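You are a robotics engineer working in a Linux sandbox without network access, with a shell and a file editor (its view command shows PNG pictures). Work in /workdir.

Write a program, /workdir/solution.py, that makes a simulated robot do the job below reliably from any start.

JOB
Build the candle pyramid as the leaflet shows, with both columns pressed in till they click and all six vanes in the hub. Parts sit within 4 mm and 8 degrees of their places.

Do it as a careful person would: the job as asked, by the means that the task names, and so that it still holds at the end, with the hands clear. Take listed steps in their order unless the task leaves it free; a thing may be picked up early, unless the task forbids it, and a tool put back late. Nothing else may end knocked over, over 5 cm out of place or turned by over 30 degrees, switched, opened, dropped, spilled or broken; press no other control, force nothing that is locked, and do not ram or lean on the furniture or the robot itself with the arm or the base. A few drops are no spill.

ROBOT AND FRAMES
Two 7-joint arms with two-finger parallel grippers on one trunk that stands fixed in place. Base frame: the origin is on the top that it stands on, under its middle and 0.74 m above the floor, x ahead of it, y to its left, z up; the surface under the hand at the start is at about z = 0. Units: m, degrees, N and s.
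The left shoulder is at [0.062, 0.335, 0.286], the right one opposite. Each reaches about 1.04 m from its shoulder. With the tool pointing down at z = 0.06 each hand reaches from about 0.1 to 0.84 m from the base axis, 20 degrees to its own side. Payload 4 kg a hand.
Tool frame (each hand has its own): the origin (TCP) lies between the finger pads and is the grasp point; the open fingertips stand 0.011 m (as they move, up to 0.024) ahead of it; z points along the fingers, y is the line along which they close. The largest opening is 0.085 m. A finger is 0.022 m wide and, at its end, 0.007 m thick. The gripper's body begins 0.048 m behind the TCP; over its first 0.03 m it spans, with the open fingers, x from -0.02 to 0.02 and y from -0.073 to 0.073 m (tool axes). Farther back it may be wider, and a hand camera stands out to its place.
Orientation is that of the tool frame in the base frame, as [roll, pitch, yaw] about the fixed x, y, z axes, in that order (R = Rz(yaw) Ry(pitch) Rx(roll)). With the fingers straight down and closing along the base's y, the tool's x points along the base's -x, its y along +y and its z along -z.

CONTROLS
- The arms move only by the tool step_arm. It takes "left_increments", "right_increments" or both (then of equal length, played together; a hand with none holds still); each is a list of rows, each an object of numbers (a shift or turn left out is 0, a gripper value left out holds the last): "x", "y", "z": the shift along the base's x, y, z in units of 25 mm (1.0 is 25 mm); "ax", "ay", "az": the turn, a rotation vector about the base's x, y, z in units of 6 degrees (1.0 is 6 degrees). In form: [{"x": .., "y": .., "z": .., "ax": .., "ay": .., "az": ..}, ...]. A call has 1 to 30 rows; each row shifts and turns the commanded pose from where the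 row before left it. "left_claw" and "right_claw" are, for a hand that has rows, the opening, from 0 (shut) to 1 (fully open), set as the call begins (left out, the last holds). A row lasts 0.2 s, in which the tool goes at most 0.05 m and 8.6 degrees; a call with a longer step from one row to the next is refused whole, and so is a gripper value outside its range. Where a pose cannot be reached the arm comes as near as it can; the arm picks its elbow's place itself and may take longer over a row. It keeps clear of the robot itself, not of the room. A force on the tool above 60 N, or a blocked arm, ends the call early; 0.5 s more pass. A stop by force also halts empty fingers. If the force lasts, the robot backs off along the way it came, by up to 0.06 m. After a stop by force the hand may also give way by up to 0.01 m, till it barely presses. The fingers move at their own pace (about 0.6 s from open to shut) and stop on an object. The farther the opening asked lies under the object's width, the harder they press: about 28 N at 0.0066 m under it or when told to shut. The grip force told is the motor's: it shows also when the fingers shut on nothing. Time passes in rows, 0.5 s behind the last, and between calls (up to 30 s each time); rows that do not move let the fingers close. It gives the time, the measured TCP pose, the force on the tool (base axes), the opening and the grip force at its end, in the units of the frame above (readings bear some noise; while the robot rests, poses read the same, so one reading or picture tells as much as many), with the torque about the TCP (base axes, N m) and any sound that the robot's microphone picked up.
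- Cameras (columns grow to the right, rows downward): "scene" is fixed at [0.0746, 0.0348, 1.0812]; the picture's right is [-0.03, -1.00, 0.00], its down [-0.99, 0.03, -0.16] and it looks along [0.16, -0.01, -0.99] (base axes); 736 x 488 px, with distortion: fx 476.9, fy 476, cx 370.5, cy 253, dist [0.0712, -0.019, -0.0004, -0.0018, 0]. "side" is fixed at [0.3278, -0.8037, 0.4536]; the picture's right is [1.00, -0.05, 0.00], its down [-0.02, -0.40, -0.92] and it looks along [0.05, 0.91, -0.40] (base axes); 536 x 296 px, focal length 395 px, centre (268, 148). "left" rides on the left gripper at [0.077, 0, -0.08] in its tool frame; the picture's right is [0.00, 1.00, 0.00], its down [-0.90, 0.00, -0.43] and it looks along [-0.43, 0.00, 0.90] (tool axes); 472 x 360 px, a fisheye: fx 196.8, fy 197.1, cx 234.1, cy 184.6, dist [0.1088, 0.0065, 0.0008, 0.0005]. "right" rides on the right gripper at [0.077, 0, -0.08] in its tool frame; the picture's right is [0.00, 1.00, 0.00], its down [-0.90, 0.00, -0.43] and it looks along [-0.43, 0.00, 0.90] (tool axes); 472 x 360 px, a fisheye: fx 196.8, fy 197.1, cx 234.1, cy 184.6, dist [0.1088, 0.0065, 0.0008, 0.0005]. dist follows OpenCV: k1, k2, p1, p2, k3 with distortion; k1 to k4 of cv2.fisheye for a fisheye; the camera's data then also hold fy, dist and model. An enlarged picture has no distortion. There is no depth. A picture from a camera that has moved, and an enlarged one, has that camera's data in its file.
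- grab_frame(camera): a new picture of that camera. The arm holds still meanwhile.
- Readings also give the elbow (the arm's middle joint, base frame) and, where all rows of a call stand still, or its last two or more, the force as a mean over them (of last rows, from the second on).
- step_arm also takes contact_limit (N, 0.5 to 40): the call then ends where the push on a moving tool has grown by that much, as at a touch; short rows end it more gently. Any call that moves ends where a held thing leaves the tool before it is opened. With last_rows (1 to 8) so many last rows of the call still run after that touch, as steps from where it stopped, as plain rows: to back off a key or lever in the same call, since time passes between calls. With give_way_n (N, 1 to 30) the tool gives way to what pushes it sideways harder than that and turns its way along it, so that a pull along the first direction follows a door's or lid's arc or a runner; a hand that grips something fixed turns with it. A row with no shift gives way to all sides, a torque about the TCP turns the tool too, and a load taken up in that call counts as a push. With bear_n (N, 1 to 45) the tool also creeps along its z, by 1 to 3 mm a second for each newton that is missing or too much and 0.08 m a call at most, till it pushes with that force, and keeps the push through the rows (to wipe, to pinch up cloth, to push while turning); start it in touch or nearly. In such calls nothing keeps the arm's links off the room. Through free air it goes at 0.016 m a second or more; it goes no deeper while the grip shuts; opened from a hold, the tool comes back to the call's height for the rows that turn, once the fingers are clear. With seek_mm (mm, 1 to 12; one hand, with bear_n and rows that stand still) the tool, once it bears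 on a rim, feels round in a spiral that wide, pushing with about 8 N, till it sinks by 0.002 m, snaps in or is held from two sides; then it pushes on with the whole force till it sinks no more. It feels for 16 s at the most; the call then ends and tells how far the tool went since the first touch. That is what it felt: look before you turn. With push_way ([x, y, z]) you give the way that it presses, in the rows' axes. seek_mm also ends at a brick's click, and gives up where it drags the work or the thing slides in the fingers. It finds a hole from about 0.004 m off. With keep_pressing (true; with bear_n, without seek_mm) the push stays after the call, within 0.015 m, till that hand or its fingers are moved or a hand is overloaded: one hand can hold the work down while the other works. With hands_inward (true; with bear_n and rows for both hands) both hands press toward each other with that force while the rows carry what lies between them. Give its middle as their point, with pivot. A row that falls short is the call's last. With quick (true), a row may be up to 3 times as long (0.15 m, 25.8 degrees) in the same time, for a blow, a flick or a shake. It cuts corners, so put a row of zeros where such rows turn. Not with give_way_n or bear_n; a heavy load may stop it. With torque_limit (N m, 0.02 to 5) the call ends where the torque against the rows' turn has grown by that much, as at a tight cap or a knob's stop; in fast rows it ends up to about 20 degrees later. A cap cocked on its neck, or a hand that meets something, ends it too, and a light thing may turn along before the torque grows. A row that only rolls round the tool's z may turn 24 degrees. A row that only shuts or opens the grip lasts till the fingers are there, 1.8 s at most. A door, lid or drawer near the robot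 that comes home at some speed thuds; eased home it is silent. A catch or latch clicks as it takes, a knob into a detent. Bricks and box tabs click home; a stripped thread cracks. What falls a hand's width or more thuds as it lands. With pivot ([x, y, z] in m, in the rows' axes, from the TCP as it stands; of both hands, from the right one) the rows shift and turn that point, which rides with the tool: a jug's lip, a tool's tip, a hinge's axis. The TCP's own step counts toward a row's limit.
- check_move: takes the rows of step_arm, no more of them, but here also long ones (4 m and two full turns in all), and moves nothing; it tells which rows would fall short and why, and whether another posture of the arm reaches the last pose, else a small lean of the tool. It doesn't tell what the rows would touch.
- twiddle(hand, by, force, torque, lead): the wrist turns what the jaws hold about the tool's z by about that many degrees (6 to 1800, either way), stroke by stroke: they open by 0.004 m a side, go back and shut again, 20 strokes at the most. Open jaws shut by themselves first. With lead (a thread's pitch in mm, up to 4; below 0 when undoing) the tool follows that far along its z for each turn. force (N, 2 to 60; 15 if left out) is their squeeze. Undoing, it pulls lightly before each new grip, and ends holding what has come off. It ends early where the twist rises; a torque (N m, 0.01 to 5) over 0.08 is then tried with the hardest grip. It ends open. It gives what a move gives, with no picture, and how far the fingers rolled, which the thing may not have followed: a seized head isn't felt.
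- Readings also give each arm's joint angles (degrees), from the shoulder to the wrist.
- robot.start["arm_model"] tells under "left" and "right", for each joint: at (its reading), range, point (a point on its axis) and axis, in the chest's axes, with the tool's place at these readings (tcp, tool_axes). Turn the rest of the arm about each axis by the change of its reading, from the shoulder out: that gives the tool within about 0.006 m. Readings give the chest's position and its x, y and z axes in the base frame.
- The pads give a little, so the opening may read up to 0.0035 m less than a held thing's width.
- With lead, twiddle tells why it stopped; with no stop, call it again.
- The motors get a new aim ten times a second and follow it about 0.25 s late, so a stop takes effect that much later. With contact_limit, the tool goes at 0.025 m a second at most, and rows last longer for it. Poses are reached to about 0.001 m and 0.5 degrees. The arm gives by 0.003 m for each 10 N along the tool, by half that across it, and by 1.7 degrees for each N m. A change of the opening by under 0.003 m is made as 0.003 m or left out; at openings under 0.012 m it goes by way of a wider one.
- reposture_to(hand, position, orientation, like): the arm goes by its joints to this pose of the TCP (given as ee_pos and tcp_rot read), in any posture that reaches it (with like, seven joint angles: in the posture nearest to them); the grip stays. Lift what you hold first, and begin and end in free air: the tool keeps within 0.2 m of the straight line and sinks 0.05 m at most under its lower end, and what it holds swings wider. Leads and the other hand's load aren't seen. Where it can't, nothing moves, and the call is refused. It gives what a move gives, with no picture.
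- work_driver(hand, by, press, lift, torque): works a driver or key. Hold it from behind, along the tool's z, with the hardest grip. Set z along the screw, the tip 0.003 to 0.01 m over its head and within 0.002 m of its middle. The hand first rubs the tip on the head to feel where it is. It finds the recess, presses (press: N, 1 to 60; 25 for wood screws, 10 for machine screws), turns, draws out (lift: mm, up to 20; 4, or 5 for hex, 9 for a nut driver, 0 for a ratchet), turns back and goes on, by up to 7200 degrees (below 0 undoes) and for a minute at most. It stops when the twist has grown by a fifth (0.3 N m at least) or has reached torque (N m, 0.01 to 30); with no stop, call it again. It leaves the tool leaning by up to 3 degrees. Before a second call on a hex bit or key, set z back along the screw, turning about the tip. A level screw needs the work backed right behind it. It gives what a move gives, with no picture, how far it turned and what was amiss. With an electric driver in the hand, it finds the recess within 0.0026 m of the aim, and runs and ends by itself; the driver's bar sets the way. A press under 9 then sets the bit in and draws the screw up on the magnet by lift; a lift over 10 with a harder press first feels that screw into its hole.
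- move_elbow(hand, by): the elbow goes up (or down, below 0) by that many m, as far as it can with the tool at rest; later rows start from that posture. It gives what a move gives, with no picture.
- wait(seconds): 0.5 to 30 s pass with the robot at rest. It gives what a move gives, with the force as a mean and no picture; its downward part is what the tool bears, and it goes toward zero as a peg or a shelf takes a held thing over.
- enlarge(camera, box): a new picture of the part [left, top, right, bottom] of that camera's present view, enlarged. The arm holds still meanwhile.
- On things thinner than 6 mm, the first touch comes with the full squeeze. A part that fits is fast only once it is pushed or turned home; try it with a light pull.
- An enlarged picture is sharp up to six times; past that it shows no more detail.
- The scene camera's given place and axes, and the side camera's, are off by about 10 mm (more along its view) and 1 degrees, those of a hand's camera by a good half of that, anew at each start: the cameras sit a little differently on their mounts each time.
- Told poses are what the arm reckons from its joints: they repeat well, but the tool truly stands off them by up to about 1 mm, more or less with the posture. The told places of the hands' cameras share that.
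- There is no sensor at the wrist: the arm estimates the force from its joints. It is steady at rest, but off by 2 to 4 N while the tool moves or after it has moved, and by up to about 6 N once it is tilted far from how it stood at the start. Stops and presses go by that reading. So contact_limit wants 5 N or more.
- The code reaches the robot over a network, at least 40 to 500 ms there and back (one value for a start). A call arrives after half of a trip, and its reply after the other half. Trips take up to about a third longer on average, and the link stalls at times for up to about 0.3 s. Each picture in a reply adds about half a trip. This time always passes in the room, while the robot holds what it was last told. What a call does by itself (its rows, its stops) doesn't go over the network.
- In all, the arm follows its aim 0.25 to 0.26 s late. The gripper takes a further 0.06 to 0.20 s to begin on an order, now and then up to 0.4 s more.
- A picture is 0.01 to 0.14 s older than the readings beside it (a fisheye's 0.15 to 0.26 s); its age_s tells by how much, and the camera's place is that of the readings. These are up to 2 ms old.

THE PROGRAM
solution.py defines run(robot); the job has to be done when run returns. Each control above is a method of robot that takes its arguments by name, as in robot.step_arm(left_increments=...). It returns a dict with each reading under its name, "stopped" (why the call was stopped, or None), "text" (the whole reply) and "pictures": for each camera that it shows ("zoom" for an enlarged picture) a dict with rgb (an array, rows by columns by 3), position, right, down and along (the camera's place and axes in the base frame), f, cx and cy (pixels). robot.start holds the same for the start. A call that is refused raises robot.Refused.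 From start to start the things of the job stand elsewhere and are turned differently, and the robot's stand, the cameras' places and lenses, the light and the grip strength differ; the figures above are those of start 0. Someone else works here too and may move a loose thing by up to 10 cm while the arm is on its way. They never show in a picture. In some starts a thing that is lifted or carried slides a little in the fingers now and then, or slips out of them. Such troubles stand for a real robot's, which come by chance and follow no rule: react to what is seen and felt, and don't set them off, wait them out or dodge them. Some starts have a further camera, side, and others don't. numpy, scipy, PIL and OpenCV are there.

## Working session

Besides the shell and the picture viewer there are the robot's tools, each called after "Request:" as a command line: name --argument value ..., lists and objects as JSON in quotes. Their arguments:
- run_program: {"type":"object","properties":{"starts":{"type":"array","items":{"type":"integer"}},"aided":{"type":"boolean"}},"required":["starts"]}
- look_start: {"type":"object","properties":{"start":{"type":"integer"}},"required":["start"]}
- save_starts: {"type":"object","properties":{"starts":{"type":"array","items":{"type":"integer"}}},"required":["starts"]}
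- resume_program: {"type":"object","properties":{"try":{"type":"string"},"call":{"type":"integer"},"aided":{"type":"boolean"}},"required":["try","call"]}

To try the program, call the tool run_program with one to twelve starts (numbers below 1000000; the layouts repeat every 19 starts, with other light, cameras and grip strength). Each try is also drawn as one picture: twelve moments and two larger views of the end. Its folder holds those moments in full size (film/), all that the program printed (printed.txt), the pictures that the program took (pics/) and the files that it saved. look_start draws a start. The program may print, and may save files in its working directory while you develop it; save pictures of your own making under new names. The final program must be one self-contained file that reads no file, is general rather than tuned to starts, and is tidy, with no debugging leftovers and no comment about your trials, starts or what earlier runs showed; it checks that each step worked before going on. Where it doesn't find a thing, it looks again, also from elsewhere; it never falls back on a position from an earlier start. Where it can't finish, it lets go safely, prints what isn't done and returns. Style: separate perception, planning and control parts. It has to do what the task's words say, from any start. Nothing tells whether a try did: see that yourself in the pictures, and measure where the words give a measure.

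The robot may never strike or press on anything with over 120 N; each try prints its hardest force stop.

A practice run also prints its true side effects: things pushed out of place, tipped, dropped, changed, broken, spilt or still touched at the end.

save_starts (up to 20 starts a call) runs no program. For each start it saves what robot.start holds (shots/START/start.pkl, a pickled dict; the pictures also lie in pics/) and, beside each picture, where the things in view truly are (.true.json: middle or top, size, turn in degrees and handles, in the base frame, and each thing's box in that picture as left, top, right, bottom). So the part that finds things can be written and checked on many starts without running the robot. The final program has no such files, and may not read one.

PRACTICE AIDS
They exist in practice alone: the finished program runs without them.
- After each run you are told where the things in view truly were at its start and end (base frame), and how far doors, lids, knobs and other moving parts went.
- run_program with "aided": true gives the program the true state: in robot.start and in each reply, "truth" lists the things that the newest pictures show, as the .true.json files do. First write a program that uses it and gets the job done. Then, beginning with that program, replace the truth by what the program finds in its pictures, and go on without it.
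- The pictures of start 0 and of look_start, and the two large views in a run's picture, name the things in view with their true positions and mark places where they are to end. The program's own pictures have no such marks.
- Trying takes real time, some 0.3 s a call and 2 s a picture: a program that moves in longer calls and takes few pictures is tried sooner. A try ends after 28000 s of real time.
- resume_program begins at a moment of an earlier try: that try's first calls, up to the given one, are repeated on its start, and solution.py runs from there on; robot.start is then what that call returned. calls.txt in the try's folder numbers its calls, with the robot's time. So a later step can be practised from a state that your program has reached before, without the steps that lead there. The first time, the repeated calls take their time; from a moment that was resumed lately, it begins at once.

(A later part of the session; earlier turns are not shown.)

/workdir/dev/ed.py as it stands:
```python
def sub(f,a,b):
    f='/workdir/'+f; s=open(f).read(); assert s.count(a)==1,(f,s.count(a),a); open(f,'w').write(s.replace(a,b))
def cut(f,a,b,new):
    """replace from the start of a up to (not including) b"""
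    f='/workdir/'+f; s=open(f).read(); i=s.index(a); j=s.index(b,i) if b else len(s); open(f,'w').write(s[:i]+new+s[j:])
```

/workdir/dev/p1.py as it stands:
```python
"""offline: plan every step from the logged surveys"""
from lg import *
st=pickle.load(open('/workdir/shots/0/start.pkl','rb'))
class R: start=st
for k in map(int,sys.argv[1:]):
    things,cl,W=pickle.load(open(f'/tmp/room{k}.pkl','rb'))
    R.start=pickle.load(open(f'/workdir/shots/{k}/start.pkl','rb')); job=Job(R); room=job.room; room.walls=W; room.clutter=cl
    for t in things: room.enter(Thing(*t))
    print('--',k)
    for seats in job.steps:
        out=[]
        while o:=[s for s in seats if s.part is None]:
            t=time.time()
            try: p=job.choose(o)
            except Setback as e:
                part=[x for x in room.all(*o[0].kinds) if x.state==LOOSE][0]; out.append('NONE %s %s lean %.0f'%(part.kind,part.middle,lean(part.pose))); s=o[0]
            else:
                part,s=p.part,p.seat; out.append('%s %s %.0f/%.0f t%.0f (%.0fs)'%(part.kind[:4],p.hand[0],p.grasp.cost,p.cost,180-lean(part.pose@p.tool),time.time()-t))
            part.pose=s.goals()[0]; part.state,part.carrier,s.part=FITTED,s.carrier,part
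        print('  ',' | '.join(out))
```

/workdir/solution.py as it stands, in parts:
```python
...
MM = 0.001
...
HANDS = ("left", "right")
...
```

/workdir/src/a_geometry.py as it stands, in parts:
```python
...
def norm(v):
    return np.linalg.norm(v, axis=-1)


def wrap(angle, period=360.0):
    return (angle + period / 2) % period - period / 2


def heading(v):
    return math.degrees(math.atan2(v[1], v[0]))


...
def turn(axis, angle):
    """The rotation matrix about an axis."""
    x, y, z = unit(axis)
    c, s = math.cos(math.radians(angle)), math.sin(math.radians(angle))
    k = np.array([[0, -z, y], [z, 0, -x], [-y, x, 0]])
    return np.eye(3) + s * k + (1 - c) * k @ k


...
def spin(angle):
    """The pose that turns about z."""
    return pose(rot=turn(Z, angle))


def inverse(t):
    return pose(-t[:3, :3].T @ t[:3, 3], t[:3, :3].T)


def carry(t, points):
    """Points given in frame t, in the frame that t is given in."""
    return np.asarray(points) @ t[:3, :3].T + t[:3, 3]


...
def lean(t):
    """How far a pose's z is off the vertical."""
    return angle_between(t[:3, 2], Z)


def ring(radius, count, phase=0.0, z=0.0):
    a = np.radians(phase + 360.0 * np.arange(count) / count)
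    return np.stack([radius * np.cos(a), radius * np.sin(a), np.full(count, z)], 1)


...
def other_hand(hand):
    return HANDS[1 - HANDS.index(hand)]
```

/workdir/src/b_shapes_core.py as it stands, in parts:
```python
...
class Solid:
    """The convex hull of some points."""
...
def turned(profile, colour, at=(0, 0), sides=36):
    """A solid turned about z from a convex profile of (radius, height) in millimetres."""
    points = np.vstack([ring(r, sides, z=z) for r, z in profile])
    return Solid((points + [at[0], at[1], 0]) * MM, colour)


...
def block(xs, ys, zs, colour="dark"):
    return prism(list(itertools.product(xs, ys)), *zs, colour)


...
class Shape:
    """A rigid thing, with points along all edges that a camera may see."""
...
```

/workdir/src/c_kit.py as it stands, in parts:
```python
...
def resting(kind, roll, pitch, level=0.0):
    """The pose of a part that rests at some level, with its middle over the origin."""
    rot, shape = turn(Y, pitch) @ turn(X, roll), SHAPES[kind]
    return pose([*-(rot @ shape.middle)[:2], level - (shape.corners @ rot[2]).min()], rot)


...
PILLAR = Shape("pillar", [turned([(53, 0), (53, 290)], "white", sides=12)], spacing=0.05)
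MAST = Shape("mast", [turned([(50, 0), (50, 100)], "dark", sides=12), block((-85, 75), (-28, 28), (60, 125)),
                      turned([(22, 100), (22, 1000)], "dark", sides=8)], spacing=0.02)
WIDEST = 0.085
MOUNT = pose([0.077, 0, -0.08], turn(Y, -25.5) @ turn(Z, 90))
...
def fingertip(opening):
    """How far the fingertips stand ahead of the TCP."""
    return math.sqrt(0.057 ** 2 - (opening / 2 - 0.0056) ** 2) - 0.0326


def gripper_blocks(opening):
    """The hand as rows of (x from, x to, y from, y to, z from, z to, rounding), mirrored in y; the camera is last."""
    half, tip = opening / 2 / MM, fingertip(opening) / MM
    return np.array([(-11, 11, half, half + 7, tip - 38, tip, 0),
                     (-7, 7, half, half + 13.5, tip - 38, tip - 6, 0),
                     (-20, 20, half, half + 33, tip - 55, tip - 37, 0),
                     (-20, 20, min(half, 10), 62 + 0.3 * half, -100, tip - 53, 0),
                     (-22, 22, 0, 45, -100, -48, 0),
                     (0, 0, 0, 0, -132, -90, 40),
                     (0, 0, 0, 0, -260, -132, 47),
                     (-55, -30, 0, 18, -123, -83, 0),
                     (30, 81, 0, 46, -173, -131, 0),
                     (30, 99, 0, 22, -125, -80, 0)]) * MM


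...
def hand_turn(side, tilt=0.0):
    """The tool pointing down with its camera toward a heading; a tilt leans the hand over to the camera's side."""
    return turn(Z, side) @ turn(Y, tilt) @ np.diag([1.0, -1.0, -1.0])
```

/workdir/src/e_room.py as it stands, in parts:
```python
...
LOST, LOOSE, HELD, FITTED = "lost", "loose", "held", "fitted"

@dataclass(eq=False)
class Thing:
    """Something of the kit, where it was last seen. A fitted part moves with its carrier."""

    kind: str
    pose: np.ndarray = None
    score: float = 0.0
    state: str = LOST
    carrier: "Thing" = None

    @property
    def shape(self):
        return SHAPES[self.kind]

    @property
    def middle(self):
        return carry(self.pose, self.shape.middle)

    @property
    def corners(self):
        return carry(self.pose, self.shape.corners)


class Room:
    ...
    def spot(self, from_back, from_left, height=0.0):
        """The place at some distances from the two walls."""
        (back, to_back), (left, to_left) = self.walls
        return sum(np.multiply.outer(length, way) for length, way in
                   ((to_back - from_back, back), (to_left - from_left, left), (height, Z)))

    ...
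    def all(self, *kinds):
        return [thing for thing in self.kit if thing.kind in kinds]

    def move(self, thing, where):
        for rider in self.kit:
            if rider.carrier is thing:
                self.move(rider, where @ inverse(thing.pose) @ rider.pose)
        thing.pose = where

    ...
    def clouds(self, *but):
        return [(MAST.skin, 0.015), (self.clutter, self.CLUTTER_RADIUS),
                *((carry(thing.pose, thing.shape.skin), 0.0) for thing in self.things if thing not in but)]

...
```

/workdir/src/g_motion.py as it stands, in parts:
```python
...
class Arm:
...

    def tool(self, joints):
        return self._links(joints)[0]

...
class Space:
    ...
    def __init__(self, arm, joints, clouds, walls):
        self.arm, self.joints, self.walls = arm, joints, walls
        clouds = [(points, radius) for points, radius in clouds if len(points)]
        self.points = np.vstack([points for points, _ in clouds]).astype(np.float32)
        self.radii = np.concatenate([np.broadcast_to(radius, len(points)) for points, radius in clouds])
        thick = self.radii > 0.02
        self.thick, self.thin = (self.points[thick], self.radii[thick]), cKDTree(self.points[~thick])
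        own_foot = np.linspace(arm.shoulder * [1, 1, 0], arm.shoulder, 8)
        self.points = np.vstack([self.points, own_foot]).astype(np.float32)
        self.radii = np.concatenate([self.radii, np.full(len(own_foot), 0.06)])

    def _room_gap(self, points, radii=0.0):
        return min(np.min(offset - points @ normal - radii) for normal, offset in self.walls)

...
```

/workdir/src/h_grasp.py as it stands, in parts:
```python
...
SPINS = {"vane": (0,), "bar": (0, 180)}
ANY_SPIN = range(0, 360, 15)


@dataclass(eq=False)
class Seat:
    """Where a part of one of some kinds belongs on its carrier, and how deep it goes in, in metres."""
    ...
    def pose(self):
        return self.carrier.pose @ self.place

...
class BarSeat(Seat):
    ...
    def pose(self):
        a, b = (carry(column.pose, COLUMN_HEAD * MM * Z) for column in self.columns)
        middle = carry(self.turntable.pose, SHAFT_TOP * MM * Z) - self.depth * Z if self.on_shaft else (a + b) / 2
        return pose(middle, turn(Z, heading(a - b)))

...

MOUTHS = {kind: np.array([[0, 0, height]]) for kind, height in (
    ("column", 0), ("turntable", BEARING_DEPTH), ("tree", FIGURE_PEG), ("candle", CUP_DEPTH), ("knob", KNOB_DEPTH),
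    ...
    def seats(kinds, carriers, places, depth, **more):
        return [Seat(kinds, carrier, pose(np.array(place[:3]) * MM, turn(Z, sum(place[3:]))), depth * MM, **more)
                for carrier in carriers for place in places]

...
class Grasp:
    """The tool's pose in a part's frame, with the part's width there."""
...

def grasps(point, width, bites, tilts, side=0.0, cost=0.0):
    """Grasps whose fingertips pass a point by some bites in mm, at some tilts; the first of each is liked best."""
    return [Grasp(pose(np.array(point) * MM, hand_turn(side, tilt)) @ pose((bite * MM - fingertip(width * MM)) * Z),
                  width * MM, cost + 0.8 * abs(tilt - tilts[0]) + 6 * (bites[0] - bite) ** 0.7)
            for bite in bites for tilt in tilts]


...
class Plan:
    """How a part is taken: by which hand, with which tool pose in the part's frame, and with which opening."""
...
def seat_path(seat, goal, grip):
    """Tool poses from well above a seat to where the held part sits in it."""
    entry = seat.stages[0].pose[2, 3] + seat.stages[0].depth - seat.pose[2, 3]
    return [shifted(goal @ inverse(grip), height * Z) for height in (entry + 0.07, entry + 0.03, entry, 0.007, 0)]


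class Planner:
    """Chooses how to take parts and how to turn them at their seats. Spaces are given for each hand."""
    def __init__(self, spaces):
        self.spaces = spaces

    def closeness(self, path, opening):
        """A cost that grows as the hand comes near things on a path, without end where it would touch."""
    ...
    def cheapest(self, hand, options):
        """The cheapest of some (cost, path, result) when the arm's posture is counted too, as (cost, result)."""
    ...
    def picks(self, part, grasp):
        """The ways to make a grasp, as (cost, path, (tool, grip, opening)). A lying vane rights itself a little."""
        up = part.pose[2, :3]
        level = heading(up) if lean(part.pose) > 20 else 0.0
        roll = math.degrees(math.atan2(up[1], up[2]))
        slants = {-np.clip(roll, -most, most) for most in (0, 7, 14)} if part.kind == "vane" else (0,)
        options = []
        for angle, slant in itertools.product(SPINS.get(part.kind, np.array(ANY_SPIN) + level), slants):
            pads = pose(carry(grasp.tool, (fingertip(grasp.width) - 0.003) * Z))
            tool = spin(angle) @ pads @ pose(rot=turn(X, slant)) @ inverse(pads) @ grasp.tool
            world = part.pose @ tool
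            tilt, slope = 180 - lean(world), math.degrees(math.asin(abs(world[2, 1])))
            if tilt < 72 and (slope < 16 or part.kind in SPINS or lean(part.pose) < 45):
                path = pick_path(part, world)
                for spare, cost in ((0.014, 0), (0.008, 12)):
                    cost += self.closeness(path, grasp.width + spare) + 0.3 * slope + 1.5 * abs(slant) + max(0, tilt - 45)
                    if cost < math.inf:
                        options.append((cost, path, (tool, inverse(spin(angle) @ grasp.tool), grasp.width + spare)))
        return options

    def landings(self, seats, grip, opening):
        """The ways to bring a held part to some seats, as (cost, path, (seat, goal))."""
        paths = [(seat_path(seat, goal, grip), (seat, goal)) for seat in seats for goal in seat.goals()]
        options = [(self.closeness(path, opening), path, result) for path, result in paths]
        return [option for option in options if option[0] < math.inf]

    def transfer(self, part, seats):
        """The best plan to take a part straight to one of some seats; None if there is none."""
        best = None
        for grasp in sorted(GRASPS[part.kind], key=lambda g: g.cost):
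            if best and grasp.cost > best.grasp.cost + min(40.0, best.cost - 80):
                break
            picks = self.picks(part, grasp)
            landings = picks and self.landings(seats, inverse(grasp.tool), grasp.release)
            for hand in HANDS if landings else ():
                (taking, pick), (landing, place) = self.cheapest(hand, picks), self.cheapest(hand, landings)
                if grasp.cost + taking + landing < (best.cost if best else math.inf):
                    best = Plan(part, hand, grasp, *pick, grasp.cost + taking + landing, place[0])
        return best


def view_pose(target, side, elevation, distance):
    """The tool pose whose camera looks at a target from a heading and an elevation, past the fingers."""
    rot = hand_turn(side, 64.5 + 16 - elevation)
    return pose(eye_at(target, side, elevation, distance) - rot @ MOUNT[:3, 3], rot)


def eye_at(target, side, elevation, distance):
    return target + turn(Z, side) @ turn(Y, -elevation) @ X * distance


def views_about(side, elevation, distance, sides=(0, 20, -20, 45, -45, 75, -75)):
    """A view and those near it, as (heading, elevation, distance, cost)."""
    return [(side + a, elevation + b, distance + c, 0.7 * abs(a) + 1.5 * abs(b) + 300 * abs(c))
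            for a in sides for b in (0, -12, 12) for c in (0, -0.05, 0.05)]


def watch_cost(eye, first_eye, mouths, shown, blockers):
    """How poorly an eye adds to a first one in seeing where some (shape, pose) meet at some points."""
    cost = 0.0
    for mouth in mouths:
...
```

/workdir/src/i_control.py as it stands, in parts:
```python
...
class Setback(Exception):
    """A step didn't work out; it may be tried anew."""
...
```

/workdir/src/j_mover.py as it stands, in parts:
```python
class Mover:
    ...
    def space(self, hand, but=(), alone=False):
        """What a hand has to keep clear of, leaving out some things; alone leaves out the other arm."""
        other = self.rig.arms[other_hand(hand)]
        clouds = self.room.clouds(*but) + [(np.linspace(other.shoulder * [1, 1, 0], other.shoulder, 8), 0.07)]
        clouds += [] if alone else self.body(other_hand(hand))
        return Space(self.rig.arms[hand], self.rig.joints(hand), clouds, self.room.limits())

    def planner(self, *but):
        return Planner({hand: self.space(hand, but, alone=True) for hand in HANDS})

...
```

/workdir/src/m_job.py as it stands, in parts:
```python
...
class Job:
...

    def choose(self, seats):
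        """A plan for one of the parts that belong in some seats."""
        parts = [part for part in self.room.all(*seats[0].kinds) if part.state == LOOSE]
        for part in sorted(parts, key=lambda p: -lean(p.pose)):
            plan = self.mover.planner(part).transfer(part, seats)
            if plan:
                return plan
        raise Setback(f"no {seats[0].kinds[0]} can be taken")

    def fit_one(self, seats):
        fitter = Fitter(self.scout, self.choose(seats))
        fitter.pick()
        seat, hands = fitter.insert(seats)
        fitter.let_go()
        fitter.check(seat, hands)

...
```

View /workdir/view/a.png

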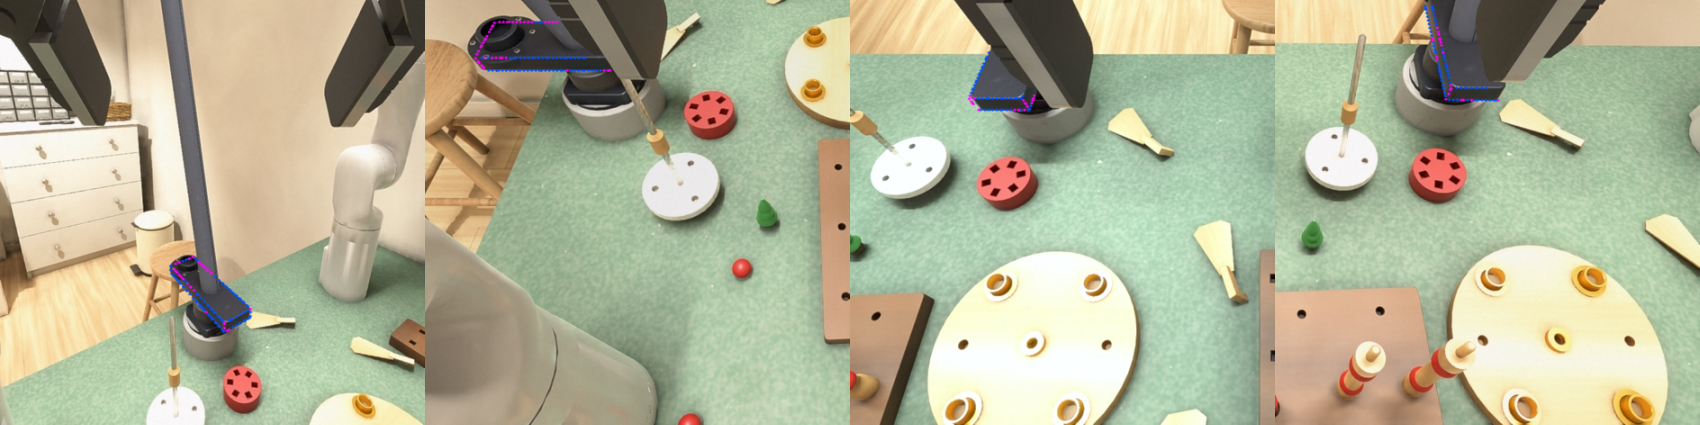

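```bash
cd /workdir/dev && python3 - <<'E'
from ed import *
f='src/c_kit.py'
cut(f,'MAST = Shape(','WIDEST =','''MAST = Shape("mast", [turned([(50, 0), (50, 54), (36, 89)], "dark", sides=16), block((-110, 73), (-26, 26), (89, 107)),
                      Solid(np.vstack([ring(17, 8) + [x, 0, z] for x, z in ((-3, 107), (-125, 600))]) * MM, "dark")],
             spacing=0.004)
''')
sub(f,'''    return np.array([(-11, 11, half, half + 7, tip - 38, tip, 0),
''','''    return np.array([(-8, 8, half, half + 7, tip - 38, tip, 0),
                     (-11, 11, half, half + 7, tip - 38, tip - 3.2, 0),
''')
sub('src/e_room.py','(MAST.skin, 0.015)','(MAST.skin, 0.006)')
f='src/g_motion.py'
cut(f,'        own_foot = np.linspace','\n    def _room_gap','')
sub(f,'''    def tool(self, joints):''','''    @property
    def foot(self):
        """The pillar and the shoulder as balls, (middles, radii)."""
        return np.linspace(self.shoulder * [1, 1, 0], self.shoulder, 12), np.array([52] * 8 + [58, 66, 72, 72]) * MM

    def tool(self, joints):''')
f='src/j_mover.py'
sub(f,'''        other = self.rig.arms[other_hand(hand)]
        clouds = self.room.clouds(*but) + [(np.linspace(other.shoulder * [1, 1, 0], other.shoulder, 8), 0.07)]
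''','''        clouds = self.room.clouds(*but) + [arm.foot for arm in self.rig.arms.values()]
''')
f='src/h_grasp.py'
cut(f,'def grasps(','@dataclass(eq=False)\nclass Plan','''def grasps(point, width, bites, tilts, side=0.0, roll=0.0, corner=0.0, cost=0.0):
    """Grasps whose fingertips pass a point by some bites, at some tilts; the first of each is liked best.

    Lengths are in mm. Well tilted fingers take the point that far toward their lower corner.
    """
    return [Grasp(pose(np.array(point) * MM, turn(X, roll) @ hand_turn(side, tilt))
                  @ pose([-corner * MM * np.sign(tilt) * (abs(tilt) > 20), 0, bite * MM - fingertip(width * MM)]),
                  width * MM, cost + 0.8 * abs(tilt - tilts[0]) + 6 * (bites[0] - bite) ** 0.7)
            for bite in bites for tilt in tilts]


def vane_grasps(bites, tilts, roll=0.0, cost=0.0):
    """Grasps on a vane's stem, with the camera on the peg's side or, less liked, on the blade's."""
    width = 7.9 * abs(math.cos(math.radians(roll))) + 9.2 * abs(math.sin(math.radians(roll)))
    return [grasp for side, more in ((180, 0), (0, 30))
            for grasp in grasps((11.5, 0, 4.6), width, bites, tilts, side, roll, cost=cost + more)]


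GRASPS = {
    "column": grasps((0, 0, 113), 18, (3, 0), (0, 20, -20, 45)),
    "turntable": grasps((0, 0, 165), 6, (5,), (0, 20, -20)) + grasps((0, 0, 96), 14, (4, 0), (45, 60), cost=60),
    "tree": grasps((0, 0, 17), 21.2, (5, 3), (25, 35, 45), corner=3)
    + grasps((0, 0, 17), 21.2, (3, 1.5), (45, 55, 65), cost=25),
    "toadstool": grasps((0, 0, 27.5), 21.2, (7, 3, 1.5), (25, 35, 45, 55, 65)),
    "candle": grasps((0, 0, 40), 14, (6, 0), (0, 15, -15, 30, 45)),
    "bar": grasps((0, 0, 5), 23.6, (3.2,), (0,)) + grasps((0, 0, 5), 23.6, (1.5,), (12, -12), cost=30),
    "knob": grasps((0, 0, 7.6), 18.8, (5, 3.5), (0, 12, -12, 30, -30, 45, -45), corner=4.5),
    "hub": grasps((0, 0, 11), 55.6, (6, 2), (0, 15, -15, 30, -30, 45)),
    "vane": vane_grasps((3, 2, 1), (0, 10, -10))}
SHIFTING_GRASPS = {
    "column": grasps((0, 0, 31), 18, (6, 3), (90, 65, 115)),
    "turntable": grasps((0, 0, 100), 14, (5,), (90, 70, 110)),
    "tree": grasps((0, 0, 17), 21.2, (5, 3), (0, 15, -15, -30, 90, 70, 110)),
    "toadstool": grasps((0, 0, 27.5), 21.2, (5, 3), (0, 15, -15, -30, 90, 70, 110, 135, 160)),
    "candle": grasps((0, 0, 30), 14, (5, 3), (90, 70, 110)),
    "bar": [grasp for x in (-45, 45) for grasp in grasps((x, 0, 5), 23.6, (3.2, 1.5), (0, 12, -12))],
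    "knob": grasps((0, 0, 7.6), 18.8, (4, 2), (90, 135, 160, 180)),
    "hub": grasps((0, 0, 11), 55.6, (6, 2), (90, 135, 180)),
    "vane": [grasp for roll in (33, 15, 60, -60, 90, -90, 120, -120, 150, -150, 180)
             for grasp in vane_grasps((4, 1.5), (0, 25, -25), roll)]}


''')
sub(f,'''MOUTHS = {''','''@dataclass(eq=False)
class Spot:
    """A place on the mat where a part can be put down in one of its resting poses."""

    pose: np.ndarray
    spins: tuple
    depth = 0.0

    @property
    def stages(self):
        return [self]

    def goals(self):
        return [self.pose @ spin(angle) for angle in self.spins]


MOUTHS = {''')
cut(f,'    def landings(','def view_pose','''    def landings(self, seats, grip, opening):
        """The ways to bring a held part to some seats, as (cost, path, (seat, goal))."""
        paths = [(seat_path(seat, goal, grip), (seat, goal)) for seat in seats for goal in seat.goals()]
        options = [(self.closeness(path, opening) + abs(path[0][2, 1]) * 40, path, result)
                   for path, result in paths if lean(path[0]) > 108 and abs(path[0][2, 1]) < 0.65]
        return [option for option in options if option[0] < math.inf]

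    def _landing(self, seats, grasp, hand):
        """The cheapest landing for a grasp, as (cost, (seat, goal))."""
        key = tuple(seats), grasp
        if key not in self.known:
            options = self.landings(seats, inverse(grasp.tool), grasp.release)
            self.known[key] = {each: self.cheapest(each, options) for each in HANDS}
        return self.known[key][hand]

    def transfer(self, part, seats, choice=None):
        """The best plan to take a part straight to one of some seats, with some choice of grasps; None if there is none."""
        best = None
        for grasp in sorted(choice or GRASPS[part.kind], key=lambda g: g.cost):
            if best and grasp.cost > best.grasp.cost + min(40.0, best.cost - 80):
                break
            picks = self.picks(part, grasp)
            for hand in HANDS if picks else ():
                taking, pick = self.cheapest(hand, picks)
                landing, place = self._landing(seats, grasp, hand) if pick else (math.inf, None)
                if grasp.cost + taking + landing < (best.cost if best else math.inf):
                    best = Plan(part, hand, grasp, *pick, grasp.cost + taking + landing, place[0])
        return best

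    def clearings(self, count=3):
        """The places on the mat, in easy reach, that are farthest from everything."""
        space = self.spaces["left"]
        places = np.array(list(itertools.product(np.arange(0.2, 0.46, 0.02), np.arange(-0.45, 0.46, 0.02), [0])))
        room = np.minimum(cKDTree(space.points[space.points[:, 2] < 0.25, :2]).query(places[:, :2])[0],
                          np.min([offset - places @ normal - 0.04 for normal, offset in space.walls], 0))
        chosen = []
        for place in places[np.argsort(-np.minimum(room, 0.11) + 0.03 * np.abs(places[:, 1]))]:
            if len(chosen) < count and all(norm(place - other) > 0.1 for other in chosen):
                chosen.append(place)
        return chosen

    def spots(self, kind, rests):
        return [Spot(pose(place + 0.001 * Z, turn(Z, yaw)) @ resting(kind, *rest), SPINS.get(kind, ANY_SPIN))
                for place in self.clearings() for rest in rests for yaw in range(0, 360, 45)]

    def shift(self, part, seats):
        """A plan to put a part down where and how it can be taken to one of some seats; None if there is none."""
        for rest in STEADY_RESTS[part.kind]:
            onward = [(self.transfer(Thing(part.kind, spot.pose), seats), spot) for spot in self.spots(part.kind, [rest])]
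            spots = [spot for _, spot in sorted(((plan.cost, spot) for plan, spot in onward if plan), key=lambda e: e[0])]
            plan = spots and self.transfer(part, spots[:10], GRASPS[part.kind] + SHIFTING_GRASPS[part.kind])
            if plan:
                return plan
        return None


''')
sub(f,'        self.spaces = spaces\n','        self.spaces, self.known = spaces, {}\n')
sub(f,'''ANY_SPIN = range(0, 360, 15)
''','''ANY_SPIN = range(0, 360, 15)
STEADY_RESTS = {"column": [(0, 90)], "turntable": [(0, 0), (0, 103)], "tree": [(0, 99)], "toadstool": [(0, 81)],
                "candle": [(0, 0), (0, 90)], "bar": [(0, 0)], "knob": [(0, 0), (0, 90)], "hub": [(0, 0), (0, 90)],
                "vane": [(-34, 9)]}
''')
sub(f,'''slants = {-np.clip(roll, -most, most) for most in (0, 7, 14)} if part.kind == "vane" else (0,)''','''slants = {-np.clip(roll, -most, most) for most in (0, 7, 14)} if grasp in GRASPS["vane"] else (0,)''')
f='src/m_job.py'
cut(f,'    def choose(','    def fit_one','''    def choose(self, seats):
        """A plan for one of the parts that belong in some seats: to fit it, or else to put it down better."""
        parts = sorted((part for part in self.room.all(*seats[0].kinds) if part.state == LOOSE), key=lambda p: -lean(p.pose))
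        for way in (Planner.transfer, Planner.shift):
            for part in parts:
                plan = way(self.mover.planner(part), part, seats)
                if plan:
                    return plan
        raise Setback(f"no {' or '.join(seats[0].kinds)} can be taken")

''')
sub('dev/p1.py',"""                part,s=p.part,p.seat; out""","""                part,s=p.part,p.seat
                if isinstance(s,Spot): out.append('SHIFT %s %s l%.0f %s (%.0fs)'%(part.kind[:4],part.middle[:2],lean(part.pose),p.hand[0],time.time()-t)); part.pose=s.pose; continue
                out""")
sub('dev/p1.py',"""            t=time.time()
""","""            t=time.time()
            if 'tree' in o[0].kinds:
                tt=o[0].carrier; a=heading(carry(inverse(tt.carrier.pose),o[0].pose[:3,3])); room.move(tt,tt.pose@spin(wrap(90-a,180)))
""")
E
export OPENBLAS_NUM_THREADS=1; python3 p1.py 2 6 8 10 > /tmp/o1 2>&1 & python3 p1.py 5 11 16 18 > /tmp/o2 2>&1; wait; cat /tmp/o1 /tmp/o2 | grep -v 'colu\|turn\|cand'
```

```text
-- 2
   tree l 0/80 t25 (1s) | toad l 0/63 t25 (1s) | tree l 0/60 t25 (1s)
   bar r 0/92 t0 (0s)
   knob l 32/114 t30 (4s) | knob r 0/65 t0 (1s)
   hub r 0/38 t0 (1s)
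   vane r 10/130 t25 (2s) | vane r 10/113 t24 (2s) | vane r 10/117 t24 (1s) | vane l 10/109 t18 (2s) | vane l 10/81 t5 (1s) | SHIFT vane [ 0.08  -0.117] l38 l (10s) | vane r 10/113 t28 (1s)
-- 6
   toad r 52/216 t17 (2s) | tree l 0/75 t25 (1s) | NONE tree [ 0.315 -0.494  0.009] lean 98
   bar r 0/54 t0 (0s)
   knob l 18/86 t12 (4s) | knob r 44/147 t45 (2s)
   hub l 0/32 t0 (0s)
   vane r 48/155 t30 (0s) | vane r 10/184 t24 (2s) | vane r 10/112 t18 (2s) | vane r 10/95 t5 (1s) | vane l 10/92 t5 (1s) | SHIFT vane [0.12 0.03] l38 r (14s) | vane l 10/114 t28 (1s)
-- 8
   toad r 0/48 t25 (1s) | tree l 0/71 t25 (1s) | tree r 0/94 t25 (1s)
   bar l 0/64 t0 (0s)
   knob l 0/78 t0 (1s) | knob l 44/161 t45 (2s)
   hub l 12/62 t15 (0s)
   vane r 18/110 t30 (1s) | vane l 10/120 t24 (2s) | vane r 10/117 t18 (2s) | vane l 10/128 t18 (1s) | vane r 18/134 t14 (1s) | NONE vane [0.254 0.437 0.007] lean 30
-- 10
   toad l 0/67 t25 (1s) | tree l 0/67 t25 (1s) | tree l 0/87 t25 (0s)
   bar r 0/80 t0 (0s)
   knob l 18/88 t12 (4s) | knob l 18/93 t12 (2s)
   hub l 12/58 t15 (0s)
   vane r 10/112 t24 (1s) | vane l 18/138 t23 (0s) | vane l 40/112 t30 (2s) | vane r 18/106 t29 (1s) | SHIFT vane [0.105 0.215] l30 r (23s) | vane r 10/132 t22 (1s) | NONE vane [0.37  0.329 0.011] lean 86
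-- 5
   toad r 8/79 t35 (2s) | tree r 0/76 t25 (1s) | tree r 18/187 t35 (2s)
   bar r 0/96 t0 (0s)
   knob r 0/62 t0 (1s) | knob r 0/79 t0 (1s)
   hub r 0/49 t0 (0s)
   vane r 18/117 t37 (1s) | vane l 18/123 t37 (1s) | vane r 18/124 t28 (1s) | vane r 18/89 t15 (1s) | SHIFT vane [0.332 0.554] l38 l (13s) | vane l 10/106 t35 (1s) | SHIFT vane [0.461 0.639] l37 l (15s) | vane l 10/115 t28 (1s)
-- 11
   toad r 52/246 t22 (1s) | tree l 0/75 t25 (1s) | tree r 0/79 t25 (1s)
   bar l 0/66 t0 (0s)
   knob l 0/76 t0 (1s) | knob l 18/87 t12 (3s)
   hub l 0/49 t0 (1s)
   vane l 10/141 t24 (2s) | vane r 48/185 t40 (1s) | vane r 10/96 t24 (2s) | vane r 18/134 t5 (2s) | SHIFT vane [0.468 0.441] l38 l (11s) | vane l 10/121 t28 (1s) | SHIFT vane [0.451 0.213] l29 r (13s) | vane r 10/118 t22 (1s)
-- 16
   tree l 41/145 t12 (3s) | toad l 0/77 t25 (1s) | tree l 0/58 t25 (1s)
   NONE bar [ 0.453 -0.045  0.005] lean 0
   knob l 32/113 t30 (7s) | knob l 32/108 t30 (4s)
   hub l 12/58 t15 (0s)
   vane r 10/124 t25 (1s) | vane r 10/108 t24 (2s) | SHIFT vane [0.428 0.102] l38 r (13s) | vane l 10/96 t28 (2s) | SHIFT vane [0.106 0.047] l38 r (13s) | vane r 10/107 t28 (1s) | SHIFT vane [0.224 0.269] l38 r (14s) | vane l 10/122 t22 (1s) | SHIFT vane [0.369 0.342] l36 l (9s) | vane r 10/110 t28 (1s)
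-- 18
   toad r 0/63 t25 (1s) | tree r 10/155 t25 (2s) | SHIFT tree [ 0.529 -0.085] l100 l (6s) | tree r 33/147 t54 (2s)
   bar r 0/74 t0 (0s)
   knob l 0/70 t0 (1s) | knob l 32/97 t30 (4s)
   hub r 0/36 t0 (1s)
   vane r 10/101 t25 (1s) | vane r 48/159 t23 (1s) | vane r 10/119 t23 (1s) | vane r 48/138 t30 (1s) | vane l 10/116 t17 (1s) | vane l 10/99 t5 (0s)
```

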